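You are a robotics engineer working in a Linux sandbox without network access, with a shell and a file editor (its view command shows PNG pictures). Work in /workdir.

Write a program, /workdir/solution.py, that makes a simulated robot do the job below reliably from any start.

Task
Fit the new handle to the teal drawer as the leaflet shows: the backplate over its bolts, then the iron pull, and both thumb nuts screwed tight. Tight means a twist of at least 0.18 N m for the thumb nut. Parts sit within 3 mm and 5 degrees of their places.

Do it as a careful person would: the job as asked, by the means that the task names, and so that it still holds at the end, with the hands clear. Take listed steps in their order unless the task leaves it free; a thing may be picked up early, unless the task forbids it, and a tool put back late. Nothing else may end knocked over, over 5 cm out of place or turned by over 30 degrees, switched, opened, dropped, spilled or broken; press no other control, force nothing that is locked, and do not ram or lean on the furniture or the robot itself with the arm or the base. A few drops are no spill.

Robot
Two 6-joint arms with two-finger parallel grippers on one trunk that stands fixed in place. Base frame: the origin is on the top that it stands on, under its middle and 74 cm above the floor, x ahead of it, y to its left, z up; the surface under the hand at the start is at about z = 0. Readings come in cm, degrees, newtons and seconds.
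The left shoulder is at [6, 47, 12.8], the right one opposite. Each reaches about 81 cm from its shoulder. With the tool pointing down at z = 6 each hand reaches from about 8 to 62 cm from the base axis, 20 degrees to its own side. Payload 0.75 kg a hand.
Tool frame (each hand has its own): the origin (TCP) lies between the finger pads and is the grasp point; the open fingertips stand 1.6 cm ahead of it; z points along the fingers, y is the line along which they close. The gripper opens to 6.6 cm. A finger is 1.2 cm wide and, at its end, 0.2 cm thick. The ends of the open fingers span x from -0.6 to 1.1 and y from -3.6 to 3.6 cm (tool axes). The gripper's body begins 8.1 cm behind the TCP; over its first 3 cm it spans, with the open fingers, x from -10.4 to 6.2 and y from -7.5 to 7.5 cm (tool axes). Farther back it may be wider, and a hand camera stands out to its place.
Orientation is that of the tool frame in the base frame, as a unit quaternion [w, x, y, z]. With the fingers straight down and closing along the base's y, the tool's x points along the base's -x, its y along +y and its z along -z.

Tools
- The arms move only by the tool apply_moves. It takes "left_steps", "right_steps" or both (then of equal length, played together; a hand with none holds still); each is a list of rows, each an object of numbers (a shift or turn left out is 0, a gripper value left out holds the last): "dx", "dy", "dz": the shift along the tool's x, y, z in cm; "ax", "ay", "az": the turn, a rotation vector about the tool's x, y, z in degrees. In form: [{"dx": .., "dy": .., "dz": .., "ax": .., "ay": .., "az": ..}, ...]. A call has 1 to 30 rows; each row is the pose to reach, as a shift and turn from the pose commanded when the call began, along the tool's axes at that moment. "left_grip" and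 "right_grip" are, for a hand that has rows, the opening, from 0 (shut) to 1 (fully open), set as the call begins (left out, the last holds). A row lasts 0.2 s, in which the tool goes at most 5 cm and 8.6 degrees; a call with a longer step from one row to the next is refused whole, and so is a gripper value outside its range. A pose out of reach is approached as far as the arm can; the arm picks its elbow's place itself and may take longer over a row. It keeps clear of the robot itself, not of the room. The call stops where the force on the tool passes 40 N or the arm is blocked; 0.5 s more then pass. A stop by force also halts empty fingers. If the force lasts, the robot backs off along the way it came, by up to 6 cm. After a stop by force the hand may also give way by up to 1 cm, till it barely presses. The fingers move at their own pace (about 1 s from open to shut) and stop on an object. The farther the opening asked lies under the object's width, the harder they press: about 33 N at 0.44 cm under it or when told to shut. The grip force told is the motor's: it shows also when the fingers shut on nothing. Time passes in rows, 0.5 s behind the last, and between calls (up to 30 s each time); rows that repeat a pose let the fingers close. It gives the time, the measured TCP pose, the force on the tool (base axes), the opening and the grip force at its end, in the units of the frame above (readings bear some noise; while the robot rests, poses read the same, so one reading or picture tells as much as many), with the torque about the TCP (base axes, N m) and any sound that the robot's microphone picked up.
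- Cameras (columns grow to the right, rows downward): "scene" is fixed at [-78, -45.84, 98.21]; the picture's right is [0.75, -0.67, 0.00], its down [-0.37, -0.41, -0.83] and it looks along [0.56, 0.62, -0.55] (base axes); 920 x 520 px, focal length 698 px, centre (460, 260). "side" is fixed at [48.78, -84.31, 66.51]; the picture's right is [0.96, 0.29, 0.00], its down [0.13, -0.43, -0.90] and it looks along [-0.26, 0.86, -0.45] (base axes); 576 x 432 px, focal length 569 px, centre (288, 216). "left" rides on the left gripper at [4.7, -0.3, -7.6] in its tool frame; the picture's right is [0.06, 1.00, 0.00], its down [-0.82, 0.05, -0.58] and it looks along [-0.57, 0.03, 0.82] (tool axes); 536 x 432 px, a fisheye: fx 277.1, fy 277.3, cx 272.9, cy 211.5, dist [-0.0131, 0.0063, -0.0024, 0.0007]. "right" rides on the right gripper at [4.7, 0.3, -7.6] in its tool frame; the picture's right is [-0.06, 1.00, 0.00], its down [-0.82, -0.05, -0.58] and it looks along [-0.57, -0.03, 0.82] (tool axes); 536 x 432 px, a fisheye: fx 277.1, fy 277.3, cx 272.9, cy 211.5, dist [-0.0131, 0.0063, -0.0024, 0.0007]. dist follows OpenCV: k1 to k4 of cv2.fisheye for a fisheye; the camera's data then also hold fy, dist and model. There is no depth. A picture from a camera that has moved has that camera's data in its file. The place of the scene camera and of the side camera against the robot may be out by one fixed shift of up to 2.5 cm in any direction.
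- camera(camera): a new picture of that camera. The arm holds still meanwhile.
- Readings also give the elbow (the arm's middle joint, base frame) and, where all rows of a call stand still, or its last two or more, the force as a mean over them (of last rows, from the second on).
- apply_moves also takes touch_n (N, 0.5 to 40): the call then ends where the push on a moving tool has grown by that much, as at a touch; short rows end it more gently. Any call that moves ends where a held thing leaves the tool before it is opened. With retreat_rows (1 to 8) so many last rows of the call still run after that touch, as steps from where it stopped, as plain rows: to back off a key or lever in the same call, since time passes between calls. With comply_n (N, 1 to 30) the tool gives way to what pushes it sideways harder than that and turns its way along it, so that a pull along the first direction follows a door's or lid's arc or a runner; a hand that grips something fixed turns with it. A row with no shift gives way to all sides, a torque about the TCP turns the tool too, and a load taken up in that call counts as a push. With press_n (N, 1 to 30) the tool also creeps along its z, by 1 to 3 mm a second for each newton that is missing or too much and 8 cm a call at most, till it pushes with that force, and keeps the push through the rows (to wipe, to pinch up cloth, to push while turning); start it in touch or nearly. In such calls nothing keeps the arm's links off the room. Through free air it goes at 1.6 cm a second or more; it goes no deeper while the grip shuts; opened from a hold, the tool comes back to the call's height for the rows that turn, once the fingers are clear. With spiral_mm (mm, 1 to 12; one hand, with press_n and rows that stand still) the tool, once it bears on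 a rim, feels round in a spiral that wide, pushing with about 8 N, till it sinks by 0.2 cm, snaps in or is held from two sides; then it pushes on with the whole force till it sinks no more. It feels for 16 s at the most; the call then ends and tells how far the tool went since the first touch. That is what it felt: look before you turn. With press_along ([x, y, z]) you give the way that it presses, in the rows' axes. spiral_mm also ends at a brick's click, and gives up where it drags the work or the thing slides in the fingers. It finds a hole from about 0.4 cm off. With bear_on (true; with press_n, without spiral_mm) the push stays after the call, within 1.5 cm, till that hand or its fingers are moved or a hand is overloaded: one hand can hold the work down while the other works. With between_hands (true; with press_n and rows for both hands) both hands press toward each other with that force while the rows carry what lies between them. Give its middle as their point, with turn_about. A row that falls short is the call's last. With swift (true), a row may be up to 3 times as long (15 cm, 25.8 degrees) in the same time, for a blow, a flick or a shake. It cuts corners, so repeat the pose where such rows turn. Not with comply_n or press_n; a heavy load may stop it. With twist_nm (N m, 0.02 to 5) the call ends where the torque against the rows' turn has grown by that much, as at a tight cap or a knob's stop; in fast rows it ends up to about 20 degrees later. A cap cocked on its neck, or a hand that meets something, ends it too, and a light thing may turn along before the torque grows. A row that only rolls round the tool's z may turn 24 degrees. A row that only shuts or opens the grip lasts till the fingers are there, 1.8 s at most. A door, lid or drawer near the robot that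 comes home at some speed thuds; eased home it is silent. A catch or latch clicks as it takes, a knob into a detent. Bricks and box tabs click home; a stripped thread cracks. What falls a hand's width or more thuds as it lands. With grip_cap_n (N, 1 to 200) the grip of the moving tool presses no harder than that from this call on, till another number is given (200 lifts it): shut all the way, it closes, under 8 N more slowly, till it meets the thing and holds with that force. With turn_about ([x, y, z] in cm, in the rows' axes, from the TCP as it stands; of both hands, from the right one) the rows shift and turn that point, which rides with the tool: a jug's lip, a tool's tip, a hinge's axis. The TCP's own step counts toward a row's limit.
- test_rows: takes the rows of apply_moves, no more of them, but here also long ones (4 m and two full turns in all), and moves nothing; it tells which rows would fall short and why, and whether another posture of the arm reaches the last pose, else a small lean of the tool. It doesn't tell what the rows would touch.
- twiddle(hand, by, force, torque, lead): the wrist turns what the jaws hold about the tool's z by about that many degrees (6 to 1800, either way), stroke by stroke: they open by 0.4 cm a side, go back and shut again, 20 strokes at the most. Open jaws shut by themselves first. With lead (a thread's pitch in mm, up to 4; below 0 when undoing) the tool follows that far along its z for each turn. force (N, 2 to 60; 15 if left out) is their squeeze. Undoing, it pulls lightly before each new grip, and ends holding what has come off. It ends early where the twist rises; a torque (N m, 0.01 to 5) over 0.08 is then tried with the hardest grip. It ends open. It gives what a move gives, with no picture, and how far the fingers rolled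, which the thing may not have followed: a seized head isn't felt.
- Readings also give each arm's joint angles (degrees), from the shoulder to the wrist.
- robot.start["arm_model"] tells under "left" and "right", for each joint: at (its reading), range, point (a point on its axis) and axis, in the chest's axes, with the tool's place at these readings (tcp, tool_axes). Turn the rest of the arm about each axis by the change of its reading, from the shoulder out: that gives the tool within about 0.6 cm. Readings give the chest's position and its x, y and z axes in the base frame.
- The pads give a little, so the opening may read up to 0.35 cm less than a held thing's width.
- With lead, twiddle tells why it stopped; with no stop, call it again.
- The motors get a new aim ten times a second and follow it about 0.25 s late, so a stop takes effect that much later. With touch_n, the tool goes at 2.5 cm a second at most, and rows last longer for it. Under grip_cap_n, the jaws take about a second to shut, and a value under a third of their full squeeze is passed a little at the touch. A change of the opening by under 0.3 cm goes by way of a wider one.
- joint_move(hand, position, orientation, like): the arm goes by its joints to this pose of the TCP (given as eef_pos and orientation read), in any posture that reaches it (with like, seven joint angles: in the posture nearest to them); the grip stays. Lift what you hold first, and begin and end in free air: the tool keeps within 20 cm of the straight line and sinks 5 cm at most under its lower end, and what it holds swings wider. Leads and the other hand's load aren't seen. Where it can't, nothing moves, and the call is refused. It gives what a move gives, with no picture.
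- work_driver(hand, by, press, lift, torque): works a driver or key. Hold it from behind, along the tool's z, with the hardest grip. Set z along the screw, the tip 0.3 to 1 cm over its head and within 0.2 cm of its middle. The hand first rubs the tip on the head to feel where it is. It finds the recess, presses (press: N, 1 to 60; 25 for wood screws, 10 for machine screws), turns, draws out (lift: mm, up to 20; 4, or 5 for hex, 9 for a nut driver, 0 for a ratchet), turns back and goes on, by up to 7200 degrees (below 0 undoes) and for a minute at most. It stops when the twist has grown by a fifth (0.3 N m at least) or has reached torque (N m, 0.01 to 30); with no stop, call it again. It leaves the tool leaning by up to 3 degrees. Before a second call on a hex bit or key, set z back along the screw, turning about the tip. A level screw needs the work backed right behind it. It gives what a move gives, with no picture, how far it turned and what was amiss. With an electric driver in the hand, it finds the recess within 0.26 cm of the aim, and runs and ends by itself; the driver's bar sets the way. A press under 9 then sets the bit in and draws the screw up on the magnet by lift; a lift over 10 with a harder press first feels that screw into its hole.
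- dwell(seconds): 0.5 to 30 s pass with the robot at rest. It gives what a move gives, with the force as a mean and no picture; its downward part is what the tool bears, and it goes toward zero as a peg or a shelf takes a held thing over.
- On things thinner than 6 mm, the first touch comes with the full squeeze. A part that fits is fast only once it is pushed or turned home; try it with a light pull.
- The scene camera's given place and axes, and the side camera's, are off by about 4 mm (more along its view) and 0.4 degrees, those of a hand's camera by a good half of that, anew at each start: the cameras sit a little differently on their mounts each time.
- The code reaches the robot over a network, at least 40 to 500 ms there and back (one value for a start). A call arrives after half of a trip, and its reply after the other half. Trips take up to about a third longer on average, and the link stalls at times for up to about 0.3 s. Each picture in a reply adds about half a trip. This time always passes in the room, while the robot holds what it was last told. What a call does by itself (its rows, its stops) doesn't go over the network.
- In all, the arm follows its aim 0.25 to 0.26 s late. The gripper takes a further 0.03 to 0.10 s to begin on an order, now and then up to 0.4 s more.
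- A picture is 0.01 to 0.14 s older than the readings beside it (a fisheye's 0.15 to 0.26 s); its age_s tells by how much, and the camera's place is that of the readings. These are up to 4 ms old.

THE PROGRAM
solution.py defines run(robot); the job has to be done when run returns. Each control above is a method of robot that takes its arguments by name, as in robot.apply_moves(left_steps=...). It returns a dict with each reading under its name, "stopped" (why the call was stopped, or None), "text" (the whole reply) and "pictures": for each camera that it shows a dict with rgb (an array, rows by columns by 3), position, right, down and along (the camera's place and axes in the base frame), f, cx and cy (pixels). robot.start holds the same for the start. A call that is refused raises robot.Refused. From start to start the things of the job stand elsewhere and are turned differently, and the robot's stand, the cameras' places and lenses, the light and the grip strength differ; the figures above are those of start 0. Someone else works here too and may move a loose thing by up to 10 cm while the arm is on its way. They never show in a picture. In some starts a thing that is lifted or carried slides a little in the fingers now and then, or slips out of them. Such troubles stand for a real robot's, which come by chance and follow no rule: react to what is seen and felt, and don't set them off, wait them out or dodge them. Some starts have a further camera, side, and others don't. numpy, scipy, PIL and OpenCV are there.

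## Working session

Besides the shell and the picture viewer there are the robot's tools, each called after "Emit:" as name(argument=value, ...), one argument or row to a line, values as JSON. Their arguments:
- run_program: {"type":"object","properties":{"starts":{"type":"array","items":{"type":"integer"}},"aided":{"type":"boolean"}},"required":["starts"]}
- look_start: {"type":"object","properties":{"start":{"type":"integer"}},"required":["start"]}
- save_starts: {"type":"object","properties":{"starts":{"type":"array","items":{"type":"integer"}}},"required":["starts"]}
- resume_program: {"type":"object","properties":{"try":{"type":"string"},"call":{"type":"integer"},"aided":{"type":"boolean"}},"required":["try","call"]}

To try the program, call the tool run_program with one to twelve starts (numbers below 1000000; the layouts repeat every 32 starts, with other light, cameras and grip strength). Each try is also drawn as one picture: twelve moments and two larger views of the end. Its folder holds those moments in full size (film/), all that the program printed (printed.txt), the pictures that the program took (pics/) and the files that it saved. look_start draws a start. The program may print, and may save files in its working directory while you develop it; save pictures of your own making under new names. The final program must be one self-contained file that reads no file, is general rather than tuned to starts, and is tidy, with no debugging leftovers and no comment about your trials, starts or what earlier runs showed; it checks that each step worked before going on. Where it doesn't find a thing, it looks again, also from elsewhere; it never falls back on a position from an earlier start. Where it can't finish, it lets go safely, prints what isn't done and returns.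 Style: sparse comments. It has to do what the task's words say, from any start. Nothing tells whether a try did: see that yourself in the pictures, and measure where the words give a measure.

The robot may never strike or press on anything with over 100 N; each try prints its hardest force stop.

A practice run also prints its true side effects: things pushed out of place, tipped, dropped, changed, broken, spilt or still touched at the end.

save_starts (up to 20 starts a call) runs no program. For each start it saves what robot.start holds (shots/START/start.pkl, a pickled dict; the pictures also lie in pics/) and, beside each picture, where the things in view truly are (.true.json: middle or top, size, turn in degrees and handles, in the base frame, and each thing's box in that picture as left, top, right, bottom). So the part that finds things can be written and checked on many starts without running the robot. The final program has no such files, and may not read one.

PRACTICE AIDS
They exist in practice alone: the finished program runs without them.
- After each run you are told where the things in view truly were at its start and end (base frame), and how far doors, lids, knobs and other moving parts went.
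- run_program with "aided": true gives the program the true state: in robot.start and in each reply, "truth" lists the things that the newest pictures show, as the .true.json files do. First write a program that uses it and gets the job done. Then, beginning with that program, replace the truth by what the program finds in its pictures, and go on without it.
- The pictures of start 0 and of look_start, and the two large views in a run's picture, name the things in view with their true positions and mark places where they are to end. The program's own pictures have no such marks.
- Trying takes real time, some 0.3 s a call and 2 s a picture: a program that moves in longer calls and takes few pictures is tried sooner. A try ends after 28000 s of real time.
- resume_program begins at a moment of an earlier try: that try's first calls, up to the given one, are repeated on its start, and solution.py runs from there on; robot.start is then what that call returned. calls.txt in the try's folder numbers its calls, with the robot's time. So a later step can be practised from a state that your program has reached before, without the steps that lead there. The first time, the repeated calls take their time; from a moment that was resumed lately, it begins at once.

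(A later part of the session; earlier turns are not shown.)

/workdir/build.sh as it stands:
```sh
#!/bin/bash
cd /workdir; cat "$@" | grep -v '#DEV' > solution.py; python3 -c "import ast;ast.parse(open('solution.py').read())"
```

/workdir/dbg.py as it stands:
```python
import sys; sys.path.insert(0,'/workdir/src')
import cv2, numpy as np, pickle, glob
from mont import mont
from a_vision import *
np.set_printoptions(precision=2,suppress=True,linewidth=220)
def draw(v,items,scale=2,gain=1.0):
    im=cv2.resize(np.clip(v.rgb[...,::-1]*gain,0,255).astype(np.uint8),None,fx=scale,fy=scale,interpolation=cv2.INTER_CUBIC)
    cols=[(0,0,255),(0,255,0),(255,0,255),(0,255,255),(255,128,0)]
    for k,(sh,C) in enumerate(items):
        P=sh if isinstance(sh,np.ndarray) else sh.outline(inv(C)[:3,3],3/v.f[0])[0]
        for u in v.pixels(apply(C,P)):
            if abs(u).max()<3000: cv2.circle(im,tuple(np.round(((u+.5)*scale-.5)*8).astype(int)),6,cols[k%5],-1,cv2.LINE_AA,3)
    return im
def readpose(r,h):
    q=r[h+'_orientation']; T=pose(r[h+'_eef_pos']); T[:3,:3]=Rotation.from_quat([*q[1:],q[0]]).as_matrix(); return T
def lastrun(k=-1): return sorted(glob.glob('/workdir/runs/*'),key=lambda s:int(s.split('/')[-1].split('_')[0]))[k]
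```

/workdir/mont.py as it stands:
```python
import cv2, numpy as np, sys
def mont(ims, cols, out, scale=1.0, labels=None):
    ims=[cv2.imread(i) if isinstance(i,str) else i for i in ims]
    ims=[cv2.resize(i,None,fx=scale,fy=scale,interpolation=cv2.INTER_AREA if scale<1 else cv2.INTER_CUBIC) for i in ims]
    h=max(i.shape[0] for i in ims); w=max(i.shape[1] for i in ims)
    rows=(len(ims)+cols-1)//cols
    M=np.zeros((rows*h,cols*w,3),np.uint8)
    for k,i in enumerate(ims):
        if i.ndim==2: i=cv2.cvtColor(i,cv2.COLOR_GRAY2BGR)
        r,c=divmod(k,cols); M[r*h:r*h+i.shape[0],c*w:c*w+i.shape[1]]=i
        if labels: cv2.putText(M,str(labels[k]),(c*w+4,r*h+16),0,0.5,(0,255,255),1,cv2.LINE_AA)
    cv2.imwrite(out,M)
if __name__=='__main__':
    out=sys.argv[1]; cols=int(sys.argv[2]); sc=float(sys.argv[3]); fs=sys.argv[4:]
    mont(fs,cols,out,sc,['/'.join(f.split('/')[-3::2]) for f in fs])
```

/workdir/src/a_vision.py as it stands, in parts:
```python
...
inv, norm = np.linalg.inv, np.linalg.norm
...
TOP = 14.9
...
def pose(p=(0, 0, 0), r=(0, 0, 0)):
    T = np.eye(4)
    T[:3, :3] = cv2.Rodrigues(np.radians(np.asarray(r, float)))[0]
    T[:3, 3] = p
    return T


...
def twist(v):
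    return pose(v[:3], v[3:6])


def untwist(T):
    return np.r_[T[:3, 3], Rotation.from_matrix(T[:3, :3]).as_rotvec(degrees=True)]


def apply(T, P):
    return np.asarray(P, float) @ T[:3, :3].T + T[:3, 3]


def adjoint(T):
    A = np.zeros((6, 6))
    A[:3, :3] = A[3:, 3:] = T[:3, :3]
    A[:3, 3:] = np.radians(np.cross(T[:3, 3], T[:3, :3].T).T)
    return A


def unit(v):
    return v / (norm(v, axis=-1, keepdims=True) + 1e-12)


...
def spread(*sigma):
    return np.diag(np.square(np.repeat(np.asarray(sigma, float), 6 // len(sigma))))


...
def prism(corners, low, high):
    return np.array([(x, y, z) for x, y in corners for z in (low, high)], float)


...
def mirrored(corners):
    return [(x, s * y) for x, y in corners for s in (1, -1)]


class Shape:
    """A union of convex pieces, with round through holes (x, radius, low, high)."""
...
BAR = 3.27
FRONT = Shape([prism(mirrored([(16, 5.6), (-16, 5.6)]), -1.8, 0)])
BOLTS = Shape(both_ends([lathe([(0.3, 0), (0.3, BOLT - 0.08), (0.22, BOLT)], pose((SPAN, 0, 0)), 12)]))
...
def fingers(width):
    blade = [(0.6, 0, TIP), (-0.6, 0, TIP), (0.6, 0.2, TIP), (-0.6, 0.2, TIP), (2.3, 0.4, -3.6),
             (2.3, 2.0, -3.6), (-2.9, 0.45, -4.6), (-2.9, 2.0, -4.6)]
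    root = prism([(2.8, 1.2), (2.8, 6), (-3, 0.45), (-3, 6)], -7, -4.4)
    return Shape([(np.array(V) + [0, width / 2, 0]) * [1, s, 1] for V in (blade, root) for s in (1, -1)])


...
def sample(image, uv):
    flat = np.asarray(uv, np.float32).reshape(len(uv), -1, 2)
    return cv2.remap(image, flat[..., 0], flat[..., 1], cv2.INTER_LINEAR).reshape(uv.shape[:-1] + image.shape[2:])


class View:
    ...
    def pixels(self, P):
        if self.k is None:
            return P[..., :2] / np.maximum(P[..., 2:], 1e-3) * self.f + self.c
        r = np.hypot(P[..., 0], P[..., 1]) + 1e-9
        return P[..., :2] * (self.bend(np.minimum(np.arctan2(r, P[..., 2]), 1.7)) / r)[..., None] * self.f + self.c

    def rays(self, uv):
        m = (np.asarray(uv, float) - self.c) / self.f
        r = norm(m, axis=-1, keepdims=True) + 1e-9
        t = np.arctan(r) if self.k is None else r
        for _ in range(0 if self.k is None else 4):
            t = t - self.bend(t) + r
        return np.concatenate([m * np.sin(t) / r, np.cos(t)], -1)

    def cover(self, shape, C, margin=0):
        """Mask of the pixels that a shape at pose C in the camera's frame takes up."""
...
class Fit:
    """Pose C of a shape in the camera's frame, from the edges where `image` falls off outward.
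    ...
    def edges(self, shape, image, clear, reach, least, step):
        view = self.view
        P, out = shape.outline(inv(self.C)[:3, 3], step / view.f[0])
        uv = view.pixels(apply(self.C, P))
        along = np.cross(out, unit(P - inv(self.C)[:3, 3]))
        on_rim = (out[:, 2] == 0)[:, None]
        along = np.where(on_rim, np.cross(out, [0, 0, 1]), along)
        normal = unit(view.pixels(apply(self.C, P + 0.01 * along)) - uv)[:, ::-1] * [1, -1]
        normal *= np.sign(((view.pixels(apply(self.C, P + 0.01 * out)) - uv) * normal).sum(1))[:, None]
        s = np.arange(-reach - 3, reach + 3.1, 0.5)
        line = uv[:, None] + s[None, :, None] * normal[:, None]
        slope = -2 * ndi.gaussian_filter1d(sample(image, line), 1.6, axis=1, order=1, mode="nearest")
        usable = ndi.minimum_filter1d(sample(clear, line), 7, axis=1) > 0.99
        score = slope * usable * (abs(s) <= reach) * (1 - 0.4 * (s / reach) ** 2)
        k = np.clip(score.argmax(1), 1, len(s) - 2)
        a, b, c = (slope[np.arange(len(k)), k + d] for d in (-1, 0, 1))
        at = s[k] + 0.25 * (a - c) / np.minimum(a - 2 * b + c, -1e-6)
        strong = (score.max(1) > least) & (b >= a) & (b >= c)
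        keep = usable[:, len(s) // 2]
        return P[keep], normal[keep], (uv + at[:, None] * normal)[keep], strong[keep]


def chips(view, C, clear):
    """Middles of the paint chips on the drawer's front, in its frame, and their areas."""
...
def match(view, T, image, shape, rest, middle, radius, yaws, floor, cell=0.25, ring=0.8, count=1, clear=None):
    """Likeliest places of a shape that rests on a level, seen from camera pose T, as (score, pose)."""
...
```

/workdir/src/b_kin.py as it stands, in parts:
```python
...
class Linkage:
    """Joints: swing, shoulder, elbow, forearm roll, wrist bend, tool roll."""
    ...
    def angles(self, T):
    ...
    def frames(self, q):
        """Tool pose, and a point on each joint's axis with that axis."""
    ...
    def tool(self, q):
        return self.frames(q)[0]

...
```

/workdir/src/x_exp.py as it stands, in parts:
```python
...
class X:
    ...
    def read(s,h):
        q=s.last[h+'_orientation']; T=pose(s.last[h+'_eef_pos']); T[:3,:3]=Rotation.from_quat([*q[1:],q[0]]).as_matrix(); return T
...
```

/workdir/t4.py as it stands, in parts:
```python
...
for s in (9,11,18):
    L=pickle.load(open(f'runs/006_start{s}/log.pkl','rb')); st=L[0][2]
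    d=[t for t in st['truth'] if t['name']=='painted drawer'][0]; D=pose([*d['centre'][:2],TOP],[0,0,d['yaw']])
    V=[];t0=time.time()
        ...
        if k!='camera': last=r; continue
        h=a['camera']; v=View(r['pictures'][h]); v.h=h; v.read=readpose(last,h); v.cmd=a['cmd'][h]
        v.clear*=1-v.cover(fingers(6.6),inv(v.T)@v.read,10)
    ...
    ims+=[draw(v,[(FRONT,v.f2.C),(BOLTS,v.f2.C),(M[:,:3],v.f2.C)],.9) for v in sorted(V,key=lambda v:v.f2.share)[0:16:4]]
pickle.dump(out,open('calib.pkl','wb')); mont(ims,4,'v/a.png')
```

View /workdir/v/a.png

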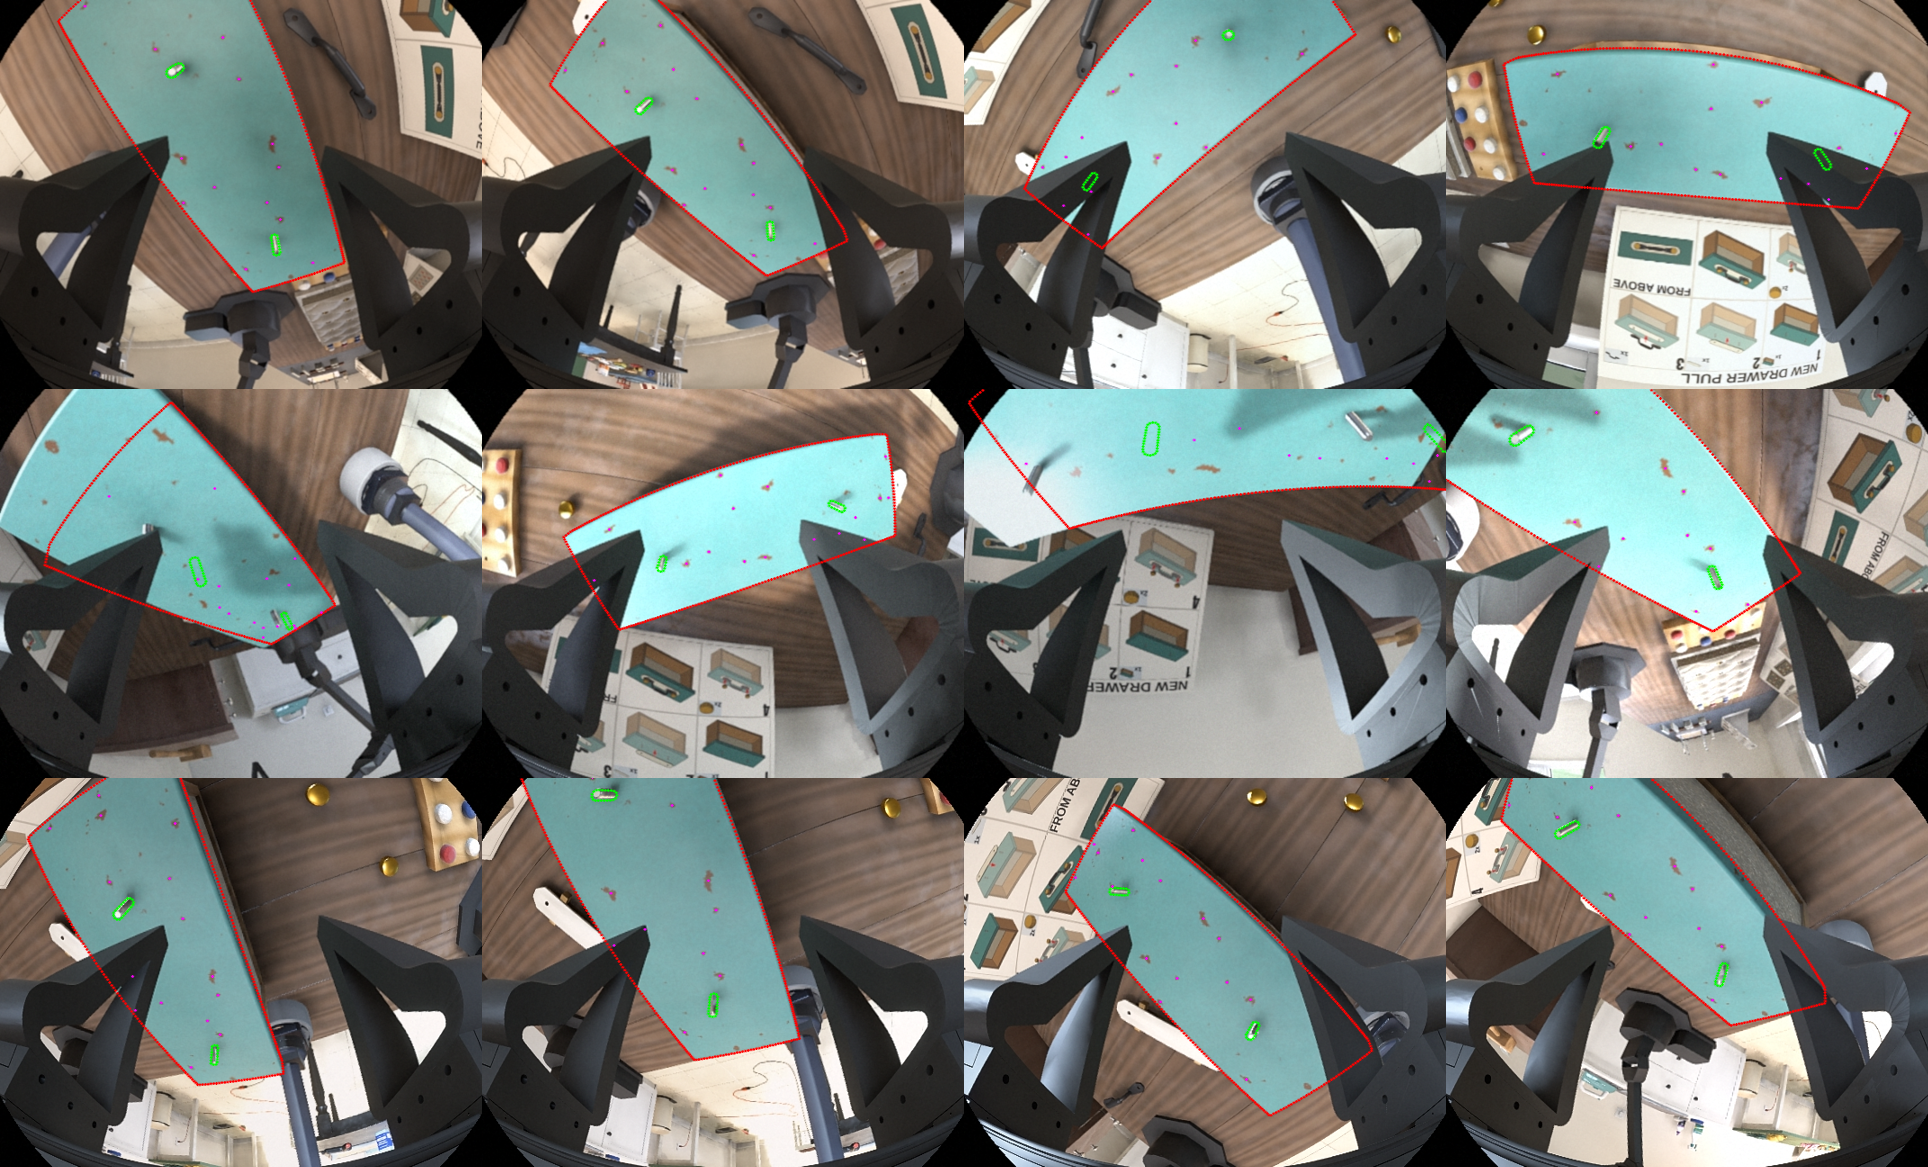

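```bash
cd /workdir; cat > t5.py <<'E'
from dbg import *; from b_kin import *; import time
from scipy.spatial import cKDTree
class Face(Shape):
    def outline(s,eye,step):
        P,o=Shape.outline(s,eye,step); k=P[:,2]>-.5; return P[k],o[k]
def face(b): return Face([np.vstack([prism(mirrored([(16-i,5.6-i),(i-16,5.6-i)]),-1.8,z) for i,z in((0,-b),(.3*b,-.3*b),(b,0))])])
F=face(.15)
V=[];S={}
for s in (9,11,18):
    L=pickle.load(open(f'runs/006_start{s}/log.pkl','rb')); st=L[0][2]
    d=[t for t in st['truth'] if t['name']=='painted drawer'][0]; D=pose([*d['centre'][:2],TOP],[0,0,d['yaw']]); S[s]=({k:x for k,x in st.items() if k!='pictures'},D)
    for k,a,r in L[1:]:
        if k!='camera': last=r; continue
        h=a['camera']; v=View(r['pictures'][h]); v.h=h; v.read=readpose(last,h); v.cmd=a['cmd'][h]; v.s=s; v.last=last
        v.clear*=1-v.cover(fingers(6.6),inv(v.T)@v.read,10)
        sc,W=match(v,v.T,np.clip((v.g-v.r)/(v.g+v.r+20),-.02,.08),FRONT,pose((0,0,TOP)),D[:3,3],3,d['yaw']+np.arange(-8,9,2),.02,.4,1.5)[0]
        f=Fit(v,FRONT,v.g-v.r,inv(v.T)@W,spread(.5,2),(25,15,8,4),least=2)
        v.fit=Fit(v,F,v.g-v.r,f.C,spread(.3,1),(4,2,2),least=2); V.append(v)
        v.chips=chips(v,v.fit.C,v.clear*(1-v.cover(BOLTS,v.fit.C,3))); v.uv=v.pixels(apply(v.fit.C,v.chips[:,:3]))
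def back(v):
    Ci=inv(v.fit.C); r=v.rays(v.uv)@Ci[:3,:3].T; return Ci[:3,3]-r*(Ci[2,3]/r[:,2:])
for it in range(6):
    A=np.vstack([np.c_[back(v),v.chips[:,3]] for v in V if v.fit.share>.8 and (it==0 or v.fit.marks>4)]); tr=cKDTree(A[:,:2]); M=[]; used=np.zeros(len(A),bool)
    for i in np.argsort([-len(x) for x in tr.query_ball_point(A[:,:2],.1)]):
        nb=tr.query_ball_point(A[i,:2],.3 if it<2 else .15)
        if used[nb].any() or len(nb)<10: continue
        used[tr.query_ball_point(A[i,:2],.3)]=True; M.append([*np.median(A[nb],0),len(nb),*10*np.median(abs(A[nb,:2]-np.median(A[nb,:2],0)),0)])
    M=np.array(M)
    for v in V:
        dd,j=cKDTree(M[:,:2]).query(back(v)[:,:2]); ok=dd<(.7 if it<2 else .3)
        v.fit=Fit(v,F,v.g-v.r,v.fit.C,spread(1.5,5),(6,3,2) if it<2 else (2,),least=2,marks=lambda C:(M[j[ok],:3],v.uv[ok]))
print(M[np.argsort(-M[:,3])])
G=[v for v in V if v.fit.share>.8 and v.fit.marks>4]; print(len(G),len(V),[np.mean([v.fit.swell for v in G if v.s==s]) for s in S])
res=[];B=[]
for v in G:
    f=v.fit; P,n,q,st=f.edges(F,v.g-v.r,v.clear,3,2,4); eye=inv(f.C)[:3,3]; d=norm(P-eye,axis=1)
    r=-((v.pixels(apply(f.C,P))-q)*n).sum(1); lng=abs(P[:,1])>5.4
    res+=list(np.c_[np.degrees(np.arctan2(np.where(lng,abs(P[:,1]-eye[1]),abs(P[:,0]-eye[0])),eye[2])),r,lng][st&(abs(r)<2)])
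    for sx in (0,1):
        b=Fit(v,Shape([BOLTS.pieces[sx]]),v.r-v.g,f.C,spread(.2,.2,.001,.01,.01,.01),(3,2,2),step=1.5)
        if b.share>.8 and b.good>15: B.append([sx,*b.shift[:2],b.swell,b.shift[:2]@unit(np.array([8-16*sx,0])-eye[:2])])
res=np.array(res);B=np.array(B)
for l in(0,1): print([round(np.median(res[(res[:,0]//10==k)&(res[:,2]==l),1]),2) for k in range(7)])
np.set_printoptions(precision=3)
for sx in(0,1): print(np.median(B[B[:,0]==sx],0),np.std(B[B[:,0]==sx],0))
pickle.dump((S,M,[(v.s,v.h,v.read,v.cmd,v.T,v.fit.C,v.fit.cov) for v in G]),open('calib.pkl','wb'))
v=max(G,key=lambda v:abs(inv(v.fit.C)[1,3])/inv(v.fit.C)[2,3]); sg=np.sign(inv(v.fit.C)[1,3])
z=np.arange(.5,-2.6,-.15); print(inv(v.fit.C)[:3,3]); print(np.c_[z,sample(v.rgb,v.pixels(apply(v.fit.C,np.c_[0*z+2,0*z+5.6*sg,z])))].T.round(2))
E
python3 t5.py 2>&1 | grep -v -i warn
```

```text
  return _methods._mean(a, axis=axis, dtype=dtype,
  ret = ret.dtype.type(ret / rcount)
[[ -2.4   -3.07   0.     0.4   47.     0.04   0.04]
 [ -0.62   3.07   0.     0.39  46.     0.04   0.03]
 [  6.22   1.18   0.     0.27  36.     0.03   0.02]
 [-13.88   0.73   0.     0.26  25.     0.06   0.05]
 [ 11.29  -4.28   0.     0.24  26.     0.09   0.05]
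 [  1.06  -5.11   0.     0.14  23.     0.03   0.06]
 [ -9.75  -0.7    0.     0.13  20.     0.03   0.02]
 [-11.38   4.72   0.     0.12  24.     0.08   0.05]
 [-15.28  -3.3    0.     0.09  15.     0.03   0.06]
 [  1.31   2.81   0.     0.07  50.     0.03   0.04]
 [-15.11   1.03   0.     0.04  11.     0.05   0.03]
 [  4.     0.83   0.     0.04  42.     0.03   0.03]
 [ 13.87   2.25   0.     0.04  12.     0.06   0.04]
 [  0.86  -2.15   0.     0.04  50.     0.03   0.03]
 [ -5.6    2.9    0.     0.04  37.     0.03   0.02]
 [ -8.4    3.16   0.     0.03  19.     0.04   0.02]]
61 156 [np.float64(-0.003114038556184009), np.float64(0.034130576956665624), np.float64(-0.05912657070909555)]
[np.float64(nan), np.float64(nan), np.float64(0.42), np.float64(0.04), np.float64(-0.03), np.float64(0.02), np.float64(-0.01)]
[np.float64(0.1), np.float64(0.0), np.float64(0.0), np.float64(-0.04), np.float64(-0.18), np.float64(-0.19), np.float64(nan)]
[ 0.    -0.022 -0.022 -0.074 -0.029] [0. 0. 0. 0. 0.]
[ 1.    -0.021  0.009 -0.048  0.003] [0.    0.032 0.017 0.069 0.038]
[  1.991 -16.102  15.   ]
[[  0.5    0.35   0.2    0.05  -0.1   -0.25  -0.4   -0.55  -0.7   -0.85  -1.    -1.15  -1.3   -1.45  -1.6   -1.75  -1.9   -2.05  -2.2   -2.35  -2.5 ]
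 [125.08 130.53 143.17 130.25 111.72  95.21  82.03  82.69  82.09  81.91  81.99  80.81  79.84  84.59  86.    72.99  77.12  80.37  81.75  83.66  86.  ]
 [186.72 191.53 202.05 188.88 169.47 146.22 126.43 124.09 123.44 122.91 121.99 120.81 118.93 116.19 101.25  66.66  60.25  60.56  61.18  62.39  64.  ]
 [186.72 191.74 203.05 188.62 167.88 143.29 122.56 119.3  118.24 117.5  116.99 115.81 113.84 110.32  90.75  51.09  40.47  39.81  40.18  41.22  42.  ]]
```

```bash
cd /workdir; python3 - <<'E'
s=open('src/a_vision.py').read()
s=s.replace("""        score = slope * usable * (abs(s) <= reach) * (1 - 0.4 * (s / reach) ** 2)
""","""        peak = slope >= ndi.maximum_filter1d(slope, 3, axis=1)
        score = slope * usable * peak * (abs(s) <= reach) * (1 - 0.4 * (s / reach) ** 2)
""").replace("(score.max(1) > least) & (b >= a) & (b >= c)","score.max(1) > least").replace("-1.8, 0)","-1.6, 0)")
open('src/a_vision.py','w').write(s)
E
python3 t5.py 2>&1 | grep -v -i warn | tail -32 | head -27 | cut -c1-150
cat > t6.py <<'E'
from dbg import *; from b_kin import *
from scipy.optimize import least_squares
S,M,G=pickle.load(open('calib.pkl','rb'))
def grav(K,q):
    T,p,a=K.frames(q); ms=[(1,(p[1]+p[2])/2,.8),(2,(p[2]+p[4])/2,.75),(5,apply(T,[-.5,0,-11]),.8)]
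    return np.array([sum(np.cross(c-p[j],[0,0,-9.8*m])@a[j]/100 for k,c,m in ms if k>=j) for j in range(6)])
for s in S:
  for h in('left','right'):
    st,D=S[s]; K=Linkage(st,h); g=[x for x in G if x[:2]==(s,h)]
    Q=[K.angles(x[2]) for x in g]; lag=[K.angles(x[3])-q for x,q in zip(g,Q)]; TG=[grav(K,q) for q in Q]; mount=inv(g[0][2])@g[0][4]
    Ws=[np.linalg.cholesky(inv(x[6]+adjoint(inv(x[5]))@spread(.03,.1)@adjoint(inv(x[5])).T)).T for x in g]
    print(s,h,len(g),'lag mean',np.mean(lag,0),'sd',np.std(lag,0))
    for name,sg,bl,bg in(('off',1e-4,1e-4,1e-4),('sag',1,1e-4,1e-4),('sag+lag',1,1,1e-4),('all',1,1,1)):
        sig=np.r_[[3]*6,[.3]*3,[.3]*3,.05,.05,.02,.3,.3,.4,[sg]*6,[bl]*6,[bg]*6]
        def err(x):
            return [untwist(inv(e[5])@inv(K.tool(q+x[:6]+x[18:24]*t+x[24:30]*np.tanh((l-np.mean(lag,0))/.1)+x[30:36]*np.tanh(t/.05))@mount@twist(x[6:12]))@D@twist(x[12:18])) for e,q,t,l in zip(g,Q,TG,lag)]
        r=least_squares(lambda x:np.r_[np.concatenate([W@e for W,e in zip(Ws,err(x))]),x/sig],np.zeros(36),loss='soft_l1',x_scale=sig,max_nfev=12); x=r.x
        E=np.array([adjoint(mount@e[5])@d for e,d in zip(g,err(x))])
        print('  ',name,round(r.cost),'tool err',1.48*np.median(abs(E),0))
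        if name=='all': print('      off',x[:6],'mount',x[6:12],'\n      sag',x[18:24],'lagb',x[24:30],'gb',x[30:36])
E
python3 t6.py
```

```text
[[ -2.41  -3.07   0.     0.4  106.     0.05   0.04]
 [ -0.64   3.07   0.     0.39 114.     0.03   0.03]
 [ 15.16  -0.58   0.     0.31  22.     0.04   0.03]
 [-13.88   0.73   0.     0.26  68.     0.06   0.04]
 [  6.2    1.19   0.     0.26 100.     0.04   0.03]
 [ 11.28  -4.28   0.     0.24  70.     0.1    0.06]
 [  1.04  -5.11   0.     0.14  54.     0.03   0.04]
 [ -9.76  -0.7    0.     0.13  45.     0.04   0.04]
 [-11.38   4.71   0.     0.12  63.     0.1    0.06]
 [-15.29  -3.3    0.     0.09  41.     0.08   0.08]
 [  1.29   2.81   0.     0.07 124.     0.03   0.04]
 [-15.11   1.03   0.     0.04  31.     0.05   0.03]
 [  3.98   0.83   0.     0.04 109.     0.02   0.03]
 [ 13.86   2.25   0.     0.04  26.     0.06   0.03]
 [  0.84  -2.15   0.     0.04 112.     0.03   0.04]
 [ -5.62   2.9    0.     0.04  95.     0.03   0.03]
 [ -8.41   3.16   0.     0.03  61.     0.03   0.03]
 [-10.49   2.06   0.     0.02  15.     0.03   0.02]]
134 156 [np.float64(-0.06093518975502001), np.float64(0.023271278342670856), np.float64(-0.132065973886456)]
[np.float64(0.73), np.float64(0.15), np.float64(0.2), np.float64(-0.02), np.float64(-0.06), np.float64(-0.01), np.float64(-0.01)]
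[np.float64(0.11), np.float64(-0.07), np.float64(-0.02), np.float64(-0.08), np.float64(-0.24), np.float64(-0.23), np.float64(-0.1)]
[ 0.     0.025 -0.011 -0.13  -0.032] [0.    0.062 0.055 0.194 0.067]
[ 1.     0.015  0.001 -0.123 -0.054] [0.    0.045 0.052 0.145 0.048]
[ 1.35  19.052 11.129]
[[  0.5    0.35   0.2    0.05  -0.1   -0.25  -0.4   -0.55  -0.7   -0.85  -1.    -1.15  -1.3   -1.45  -1.6   -1.75  -1.9   -2.05  -2.2   -2.35  -2.5 ]
 [130.6  127.03 132.32 131.97  92.12  61.23  47.91  52.2   53.31  53.41  54.04  53.34  52.72  50.88  51.52  70.25  76.72  77.09  79.94  84.06  97.24]
 [185.91 182.62 183.69 182.13 141.66 102.78  81.42  81.75  79.34  71.78  66.93  74.72  84.78  82.94  73.05  76.11  75.71  75.09  76.94  81.06  94.18]
9 left 26 lag mean [ 0.03 -1.06 -0.43 -0.03  0.    0.01] sd [0.15 0.66 0.46 0.22 0.28 0.26]
   off 46 tool err [0.06 0.04 0.05 0.11 0.22 0.09]
   sag 31 tool err [0.04 0.04 0.04 0.11 0.23 0.06]
   sag+lag 34 tool err [0.05 0.04 0.04 0.1  0.22 0.08]
   all 26 tool err [0.05 0.03 0.04 0.11 0.19 0.06]
      off [-0.45 -0.41  0.71 -0.47 -1.76  1.61] mount [ 0.08 -0.09 -0.26 -0.15  0.03  0.03] 
      sag [-0.    0.07 -0.07  0.22 -0.06  0.  ] lagb [-0.   -0.    0.02  0.04  0.03  0.02] gb [ 0.   -0.05  0.08  0.05 -0.02  0.05]
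9 right 25 lag mean [-0.01 -0.9  -0.52 -0.05  0.    0.06] sd [0.13 0.72 0.47 0.28 0.33 0.27]
   off 38 tool err [0.02 0.02 0.02 0.18 0.15 0.16]
   sag 121 tool err [0.11 0.08 0.05 0.22 0.61 0.08]
   sag+lag 42 tool err [0.06 0.03 0.04 0.22 0.16 0.05]
   all 53 tool err [0.07 0.04 0.05 0.2  0.21 0.05]
      off [ 2.16 -0.08 -0.85 -4.05 -1.73  4.78] mount [ 0.15  0.15  0.03 -0.26 -0.05  0.01] 
      sag [-0.    0.06  0.05  0.15  0.13 -0.  ] lagb [-0.   -0.01  0.02 -0.01 -0.02  0.  ] gb [-0.   -0.01 -0.09  0.07 -0.04 -0.09]
11 left 24 lag mean [-0.06 -0.97 -0.6   0.01  0.06  0.01] sd [0.08 0.77 0.58 0.19 0.35 0.24]
   off 29 tool err [0.02 0.04 0.05 0.23 0.18 0.08]
   sag 27 tool err [0.01 0.03 0.03 0.22 0.19 0.1 ]
   sag+lag 85 tool err [0.12 0.07 0.04 0.15 0.37 0.1 ]
   all 71 tool err [0.09 0.07 0.04 0.18 0.28 0.1 ]
      off [-0.88  0.06 -0.06  1.62 -1.31  2.  ] mount [ 0.03 -0.07 -0.03  0.01  0.    0.02] 
      sag [ 0.    0.01  0.04  0.02  0.01 -0.  ] lagb [ 0.01 -0.    0.03  0.03 -0.03  0.05] gb [-0.    0.01 -0.01  0.06 -0.03 -0.  ]
11 right 20 lag mean [-0.06 -0.84 -0.52  0.06  0.04  0.02] sd [0.08 0.69 0.47 0.19 0.22 0.22]
   off 37 tool err [0.05 0.04 0.03 0.17 0.22 0.1 ]
   sag 58 tool err [0.06 0.12 0.02 0.2  0.16 0.1 ]
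   sag+lag 61 tool err [0.07 0.12 0.02 0.18 0.18 0.1 ]
   all 63 tool err [0.06 0.14 0.02 0.18 0.18 0.11]
      off [ 0.83  0.48 -0.14 -1.67 -0.31  2.87] mount [ 0.34  0.1   0.04 -0.02  0.04  0.03] 
      sag [-0.   -0.   -0.02 -0.01  0.    0.  ] lagb [ 0.02 -0.   -0.01  0.06 -0.07  0.03] gb [-0.    0.05 -0.02 -0.02  0.05  0.03]
18 left 22 lag mean [-0.   -1.05 -0.42  0.02 -0.03  0.05] sd [0.08 0.67 0.41 0.13 0.22 0.26]
   off 18 tool err [0.02 0.03 0.02 0.12 0.06 0.08]
   sag 18 tool err [0.02 0.03 0.02 0.1  0.07 0.08]
   sag+lag 25 tool err [0.03 0.04 0.03 0.18 0.11 0.08]
   all 23 tool err [0.03 0.04 0.03 0.17 0.1  0.07]
      off [-1.7  -0.01 -0.38  3.33 -1.2  -4.12] mount [-0.03 -0.25 -0.12  0.09 -0.01 -0.05] 
      sag [ 0.    0.04  0.06  0.01  0.17 -0.01] lagb [0.   0.   0.04 0.03 0.02 0.02] gb [ 0.   -0.   -0.04  0.07 -0.01 -0.21]
18 right 17 lag mean [ 0.48  1.87 -4.81 -0.15  1.43  0.1 ] sd [0.21 1.02 1.47 0.23 0.82 0.55]
   off 14 tool err [0.01 0.03 0.04 0.11 0.09 0.05]
   sag 14 tool err [0.02 0.04 0.03 0.09 0.1  0.07]
   sag+lag 115 tool err [0.15 0.16 0.05 0.21 0.28 0.08]
   all 21 tool err [0.02 0.04 0.03 0.16 0.19 0.07]
      off [-1.3  -1.06  0.    2.43  0.71 -0.66] mount [ 0.31 -0.1  -0.3   0.11  0.17  0.08] 
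      sag [ 0.    0.06  0.2   0.01  0.05 -0.01] lagb [-0.03  0.   -0.01 -0.06 -0.08  0.03] gb [ 0.   -0.12  0.    0.03 -0.08 -0.18]
```

```bash
cd /workdir; cat > t7.py <<'E'
from dbg import *; from b_kin import *
im=np.full((6*170,1900,3),255,np.uint8)
for c,s in enumerate((9,11,18)):
    L=pickle.load(open(f'runs/006_start{s}/log.pkl','rb')); K=Linkage(L[0][2],'left')
    E=[(K.angles(a['cmd']['left']),K.angles(readpose(r,'left'))) for k,a,r in L if 'left_steps' in a and len(a['left_steps'])==1]
    C=np.array([e[0] for e in E]); Q=np.array([e[1] for e in E]); d=np.sign(np.diff(C,axis=0))
    print(s,len(C),C[0])
    for sg in(1,-1): print('  ',np.array([np.median([(C-Q)[k+1,j] for k in range(12,len(d)) if (d[k-11:k+1,j]==sg).all()]) for j in range(6)]))
    for j in range(6):
        for A,col in((C,(0,0,255)),(Q,(0,0,0))):
            pts=np.c_[c*630+np.arange(len(A))*5,j*170+85-(A[:,j]-A[:,j].mean())*65].astype(np.int32); cv2.polylines(im,[pts],False,col,1,cv2.LINE_AA)
cv2.imwrite('v/a.png',im)
E
python3 t7.py
```

```text
9 120 [-70.81  25.67  61.09  -0.1   92.84 -19.9 ]
   [ 0.09 -0.2  -0.34 -0.01  0.26  0.11]
   [-0.22 -1.64 -1.12 -0.18 -0.06 -0.32]
11 120 [-67.19  33.95  48.55  -0.1   97.1  -19.9 ]
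   [ 0.18 -0.38 -0.25  0.26  0.11  0.1 ]
   [-0.28 -1.96 -0.75 -0.12 -0.25 -0.18]
18 120 [-68.02  25.78  60.91  -0.1   92.91 -19.9 ]
   [ 0.09 -0.21 -0.22  0.03  0.25  0.08]
   [-0.16 -1.6  -0.85 -0.12 -0.04 -0.33]
```

View /workdir/v/a.png

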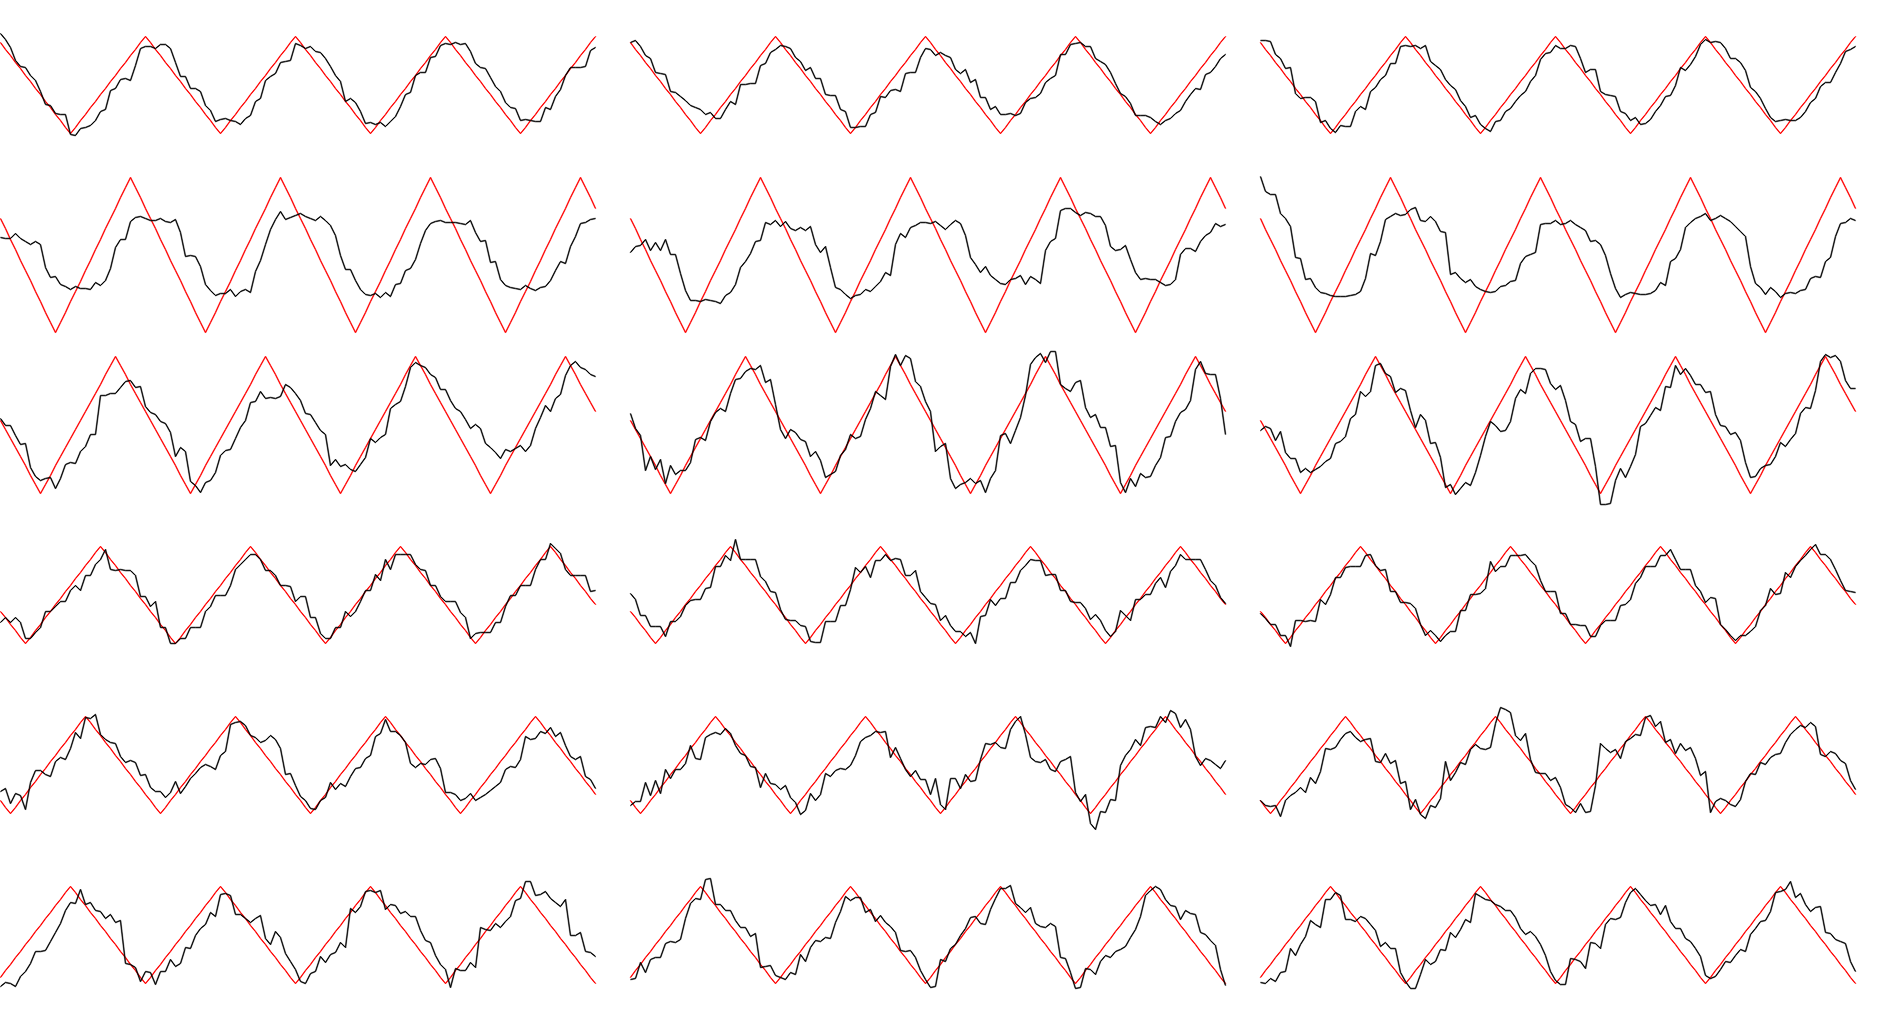

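```bash
cd /workdir
cat > t8.py <<'E'
from dbg import *; from b_kin import *
from scipy.optimize import least_squares
S,M,G=pickle.load(open('calib.pkl','rb'))
A=[]
for s in S:
  L=pickle.load(open(f'runs/006_start{s}/log.pkl','rb'))
  for h in('left','right'):
    st,D=S[s]; K=Linkage(st,h); g=[x for x in G if x[:2]==(s,h)]
    Q=[K.angles(x[2]) for x in g]; m0=inv(g[0][2])@g[0][4]; mount=m0@twist(np.mean([untwist(inv(m0)@inv(e[2])@e[4]) for e in g],0))
    Ws=[np.linalg.cholesky(inv(x[6]+adjoint(inv(x[5]))@spread(.03,.1)@adjoint(inv(x[5])).T)).T for x in g]
    Q=[K.angles(e[4]@inv(mount)) for e in g]
    sig=np.r_[[3]*6,[.3]*3,[.3]*3,.05,.05,.02,.1,.1,.4]
    def err(x): return [untwist(inv(e[5])@inv(K.tool(q+x[:6])@mount@twist(x[6:12]))@D@twist(x[12:18])) for e,q in zip(g,Q)]
    f=lambda x:np.r_[np.concatenate([W@e for W,e in zip(Ws,err(x))]),x/sig]
    x=least_squares(f,np.zeros(18),x_scale=sig).x; r=least_squares(f,x,loss='soft_l1',x_scale=sig); x=r.x
    E=np.array([adjoint(mount@e[5])@d for e,d in zip(g,err(x))])
    mt=mount@twist(x[6:12]); q0=K.angles(readpose(st,h))
    print(s,h,x[:6],mount[:3,3],mt[:3,3],x[9:12],1.48*np.median(abs(E),0),'tcp0',(K.tool(q0+x[:6])-K.tool(q0))[:3,3])
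    P=[r['pictures'][h] for k,a,r in L if k=='camera' and a['camera']==h]
    v=View({**P[0],'rgb':np.mean([p['rgb'] for p in P],0)}); A.append((v,inv(mt)))
def lines(g,w=6.6):
    ax,bx,cx,cy,gx,ty,tz,y0=g
    seg=[((ax,y0,tz),(bx,y0,tz),(0,-1,0),8),((bx,y0,tz),(cx,cy,-4.6),(0,-1,0),30),((ax,ty,tz),(gx,2,-3.6),(1,0,0),30)]
    P=[];T=[];N=[]
    for sg in(1,-1):
        for a,b,n,k in seg:
            a,b=np.array(a),np.array(b)
            for t in np.linspace(.2,.8,k) if k<10 else np.linspace(.04,.6,k): P.append((a+t*(b-a)+[0,w/2,0])*[1,sg,1]); T.append(unit(b-a)*[1,sg,1]); N.append(np.array(n)*[1,sg,1])
    return map(np.array,(P,T,N))
x=np.r_[.85,-.35,-2.6,.45,2.5,.2,1.6,0,np.zeros(18)]; x0=x.copy(); sig=np.r_[.3,.05,.5,.3,.5,.01,.05,.03,[.05]*18]
for rng in(8,4,2,2):
    obs=[]; P,T,N=lines(x[:8])
    for i,(v,C) in enumerate(A):
        C=C@pose(x[8+3*i:11+3*i]); uv=v.pixels(apply(C,P)); n=unit(v.pixels(apply(C,P+.01*T))-uv)[:,::-1]*[1,-1]; n*=np.sign(((v.pixels(apply(C,P+.01*N))-uv)*n).sum(1))[:,None]
        s=np.arange(-rng-2,rng+2,.1); gr=ndi.gaussian_filter1d(sample(v.g,uv[:,None]+s[None,:,None]*n[:,None]),8,axis=1,order=1); obs.append((uv+s[gr.argmax(1)][:,None]*n,n))
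    r=least_squares(lambda x:np.r_[np.concatenate([((v.pixels(apply(C@pose(x[8+3*i:11+3*i]),next(lines(x[:8]))))-q)*n).sum(1) for i,((v,C),(q,n)) in enumerate(zip(A,obs))]),(x-x0)/sig],x,loss='soft_l1'); x=r.x
np.set_printoptions(precision=3); print(x[:8]); print(x[8:].reshape(6,3).T); np.set_printoptions(precision=1); print(r.fun[:816].reshape(12,68).mean(0))
mont([draw(v,[(next(lines(x[:8])),C@pose(x[8+3*i:11+3*i]))],3,1.3)[360:800,330:1280] for i,(v,C) in enumerate(A[:2])],2,'v/a.png')
E
python3 t8.py
```

```text
9 left [-0.52  0.31  0.25 -0.59 -1.84  1.55] [ 4.64 -0.28 -7.65] [ 4.84 -0.28 -7.93] [-0.17 -0.02  0.  ] [0.03 0.04 0.03 0.12 0.11 0.05] tcp0 [-0.2  -0.89 -0.37]
9 right [ 2.19  0.34 -0.71 -4.21 -1.86  4.23] [ 4.74  0.32 -7.59] [ 4.74  0.49 -7.72] [-0.34 -0.05 -0.02] [0.03 0.02 0.04 0.15 0.16 0.04] tcp0 [0.5  0.74 0.18]
11 left [-1.24  0.29  0.02  2.02 -1.57  1.86] [ 4.77 -0.24 -7.69] [ 4.95 -0.02 -7.77] [-0.15 -0.03 -0.02] [0.02 0.03 0.04 0.19 0.18 0.07] tcp0 [ 0.11 -0.66 -0.21]
11 right [ 0.88  0.38  0.12 -1.59 -0.53  1.99] [ 4.7   0.19 -7.59] [ 4.53  0.54 -7.69] [ 0.09 -0.03 -0.02] [0.02 0.03 0.02 0.11 0.15 0.06] tcp0 [ 0.05  0.32 -0.32]
18 left [-1.74  0.45 -0.34  3.34 -1.25 -3.68] [ 4.77 -0.29 -7.67] [ 5.08 -0.23 -7.7 ] [-0.   -0.01 -0.05] [0.02 0.03 0.02 0.1  0.09 0.04] tcp0 [ 0.48 -0.45 -0.07]
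18 right [-1.08 -0.34  0.33  2.45  0.77 -0.04] [ 4.7   0.2  -7.58] [ 4.95  0.43 -7.92] [0.11 0.07 0.03] [0.01 0.03 0.05 0.14 0.08 0.06] tcp0 [-0.05 -0.43  0.15]
[ 0.842 -0.155 -2.134  0.518  2.003  0.202  1.552  0.018]
[[-0.05   0.037  0.08  -0.018  0.062 -0.011]
 [ 0.01   0.047  0.041 -0.044  0.004 -0.057]
 [-0.118  0.038 -0.08  -0.002  0.015  0.023]]
[ 0.  -0.   0.   0.   0.  -0.  -0.  -0.  -0.   0.   0.   0.  -0.   0.  -0.  -0.   0.   0.   0.   0.  -0.   0.  -0.  -0.   0.   0.  -0.  -0.  -0.  -0.  -0.   0.   0.   0.   0.  -0.  -0.  -0.   0.1  0.1  0.  -0.   0.
 -0.   0.  -0.  -0.1  0.  -0.  -0.   0.  -0.   0.  -0.   0.  -0.  -0.   0.   0.  -0.  -0.   0.1  0.   0.   0.   0.   0.   0. ]
```

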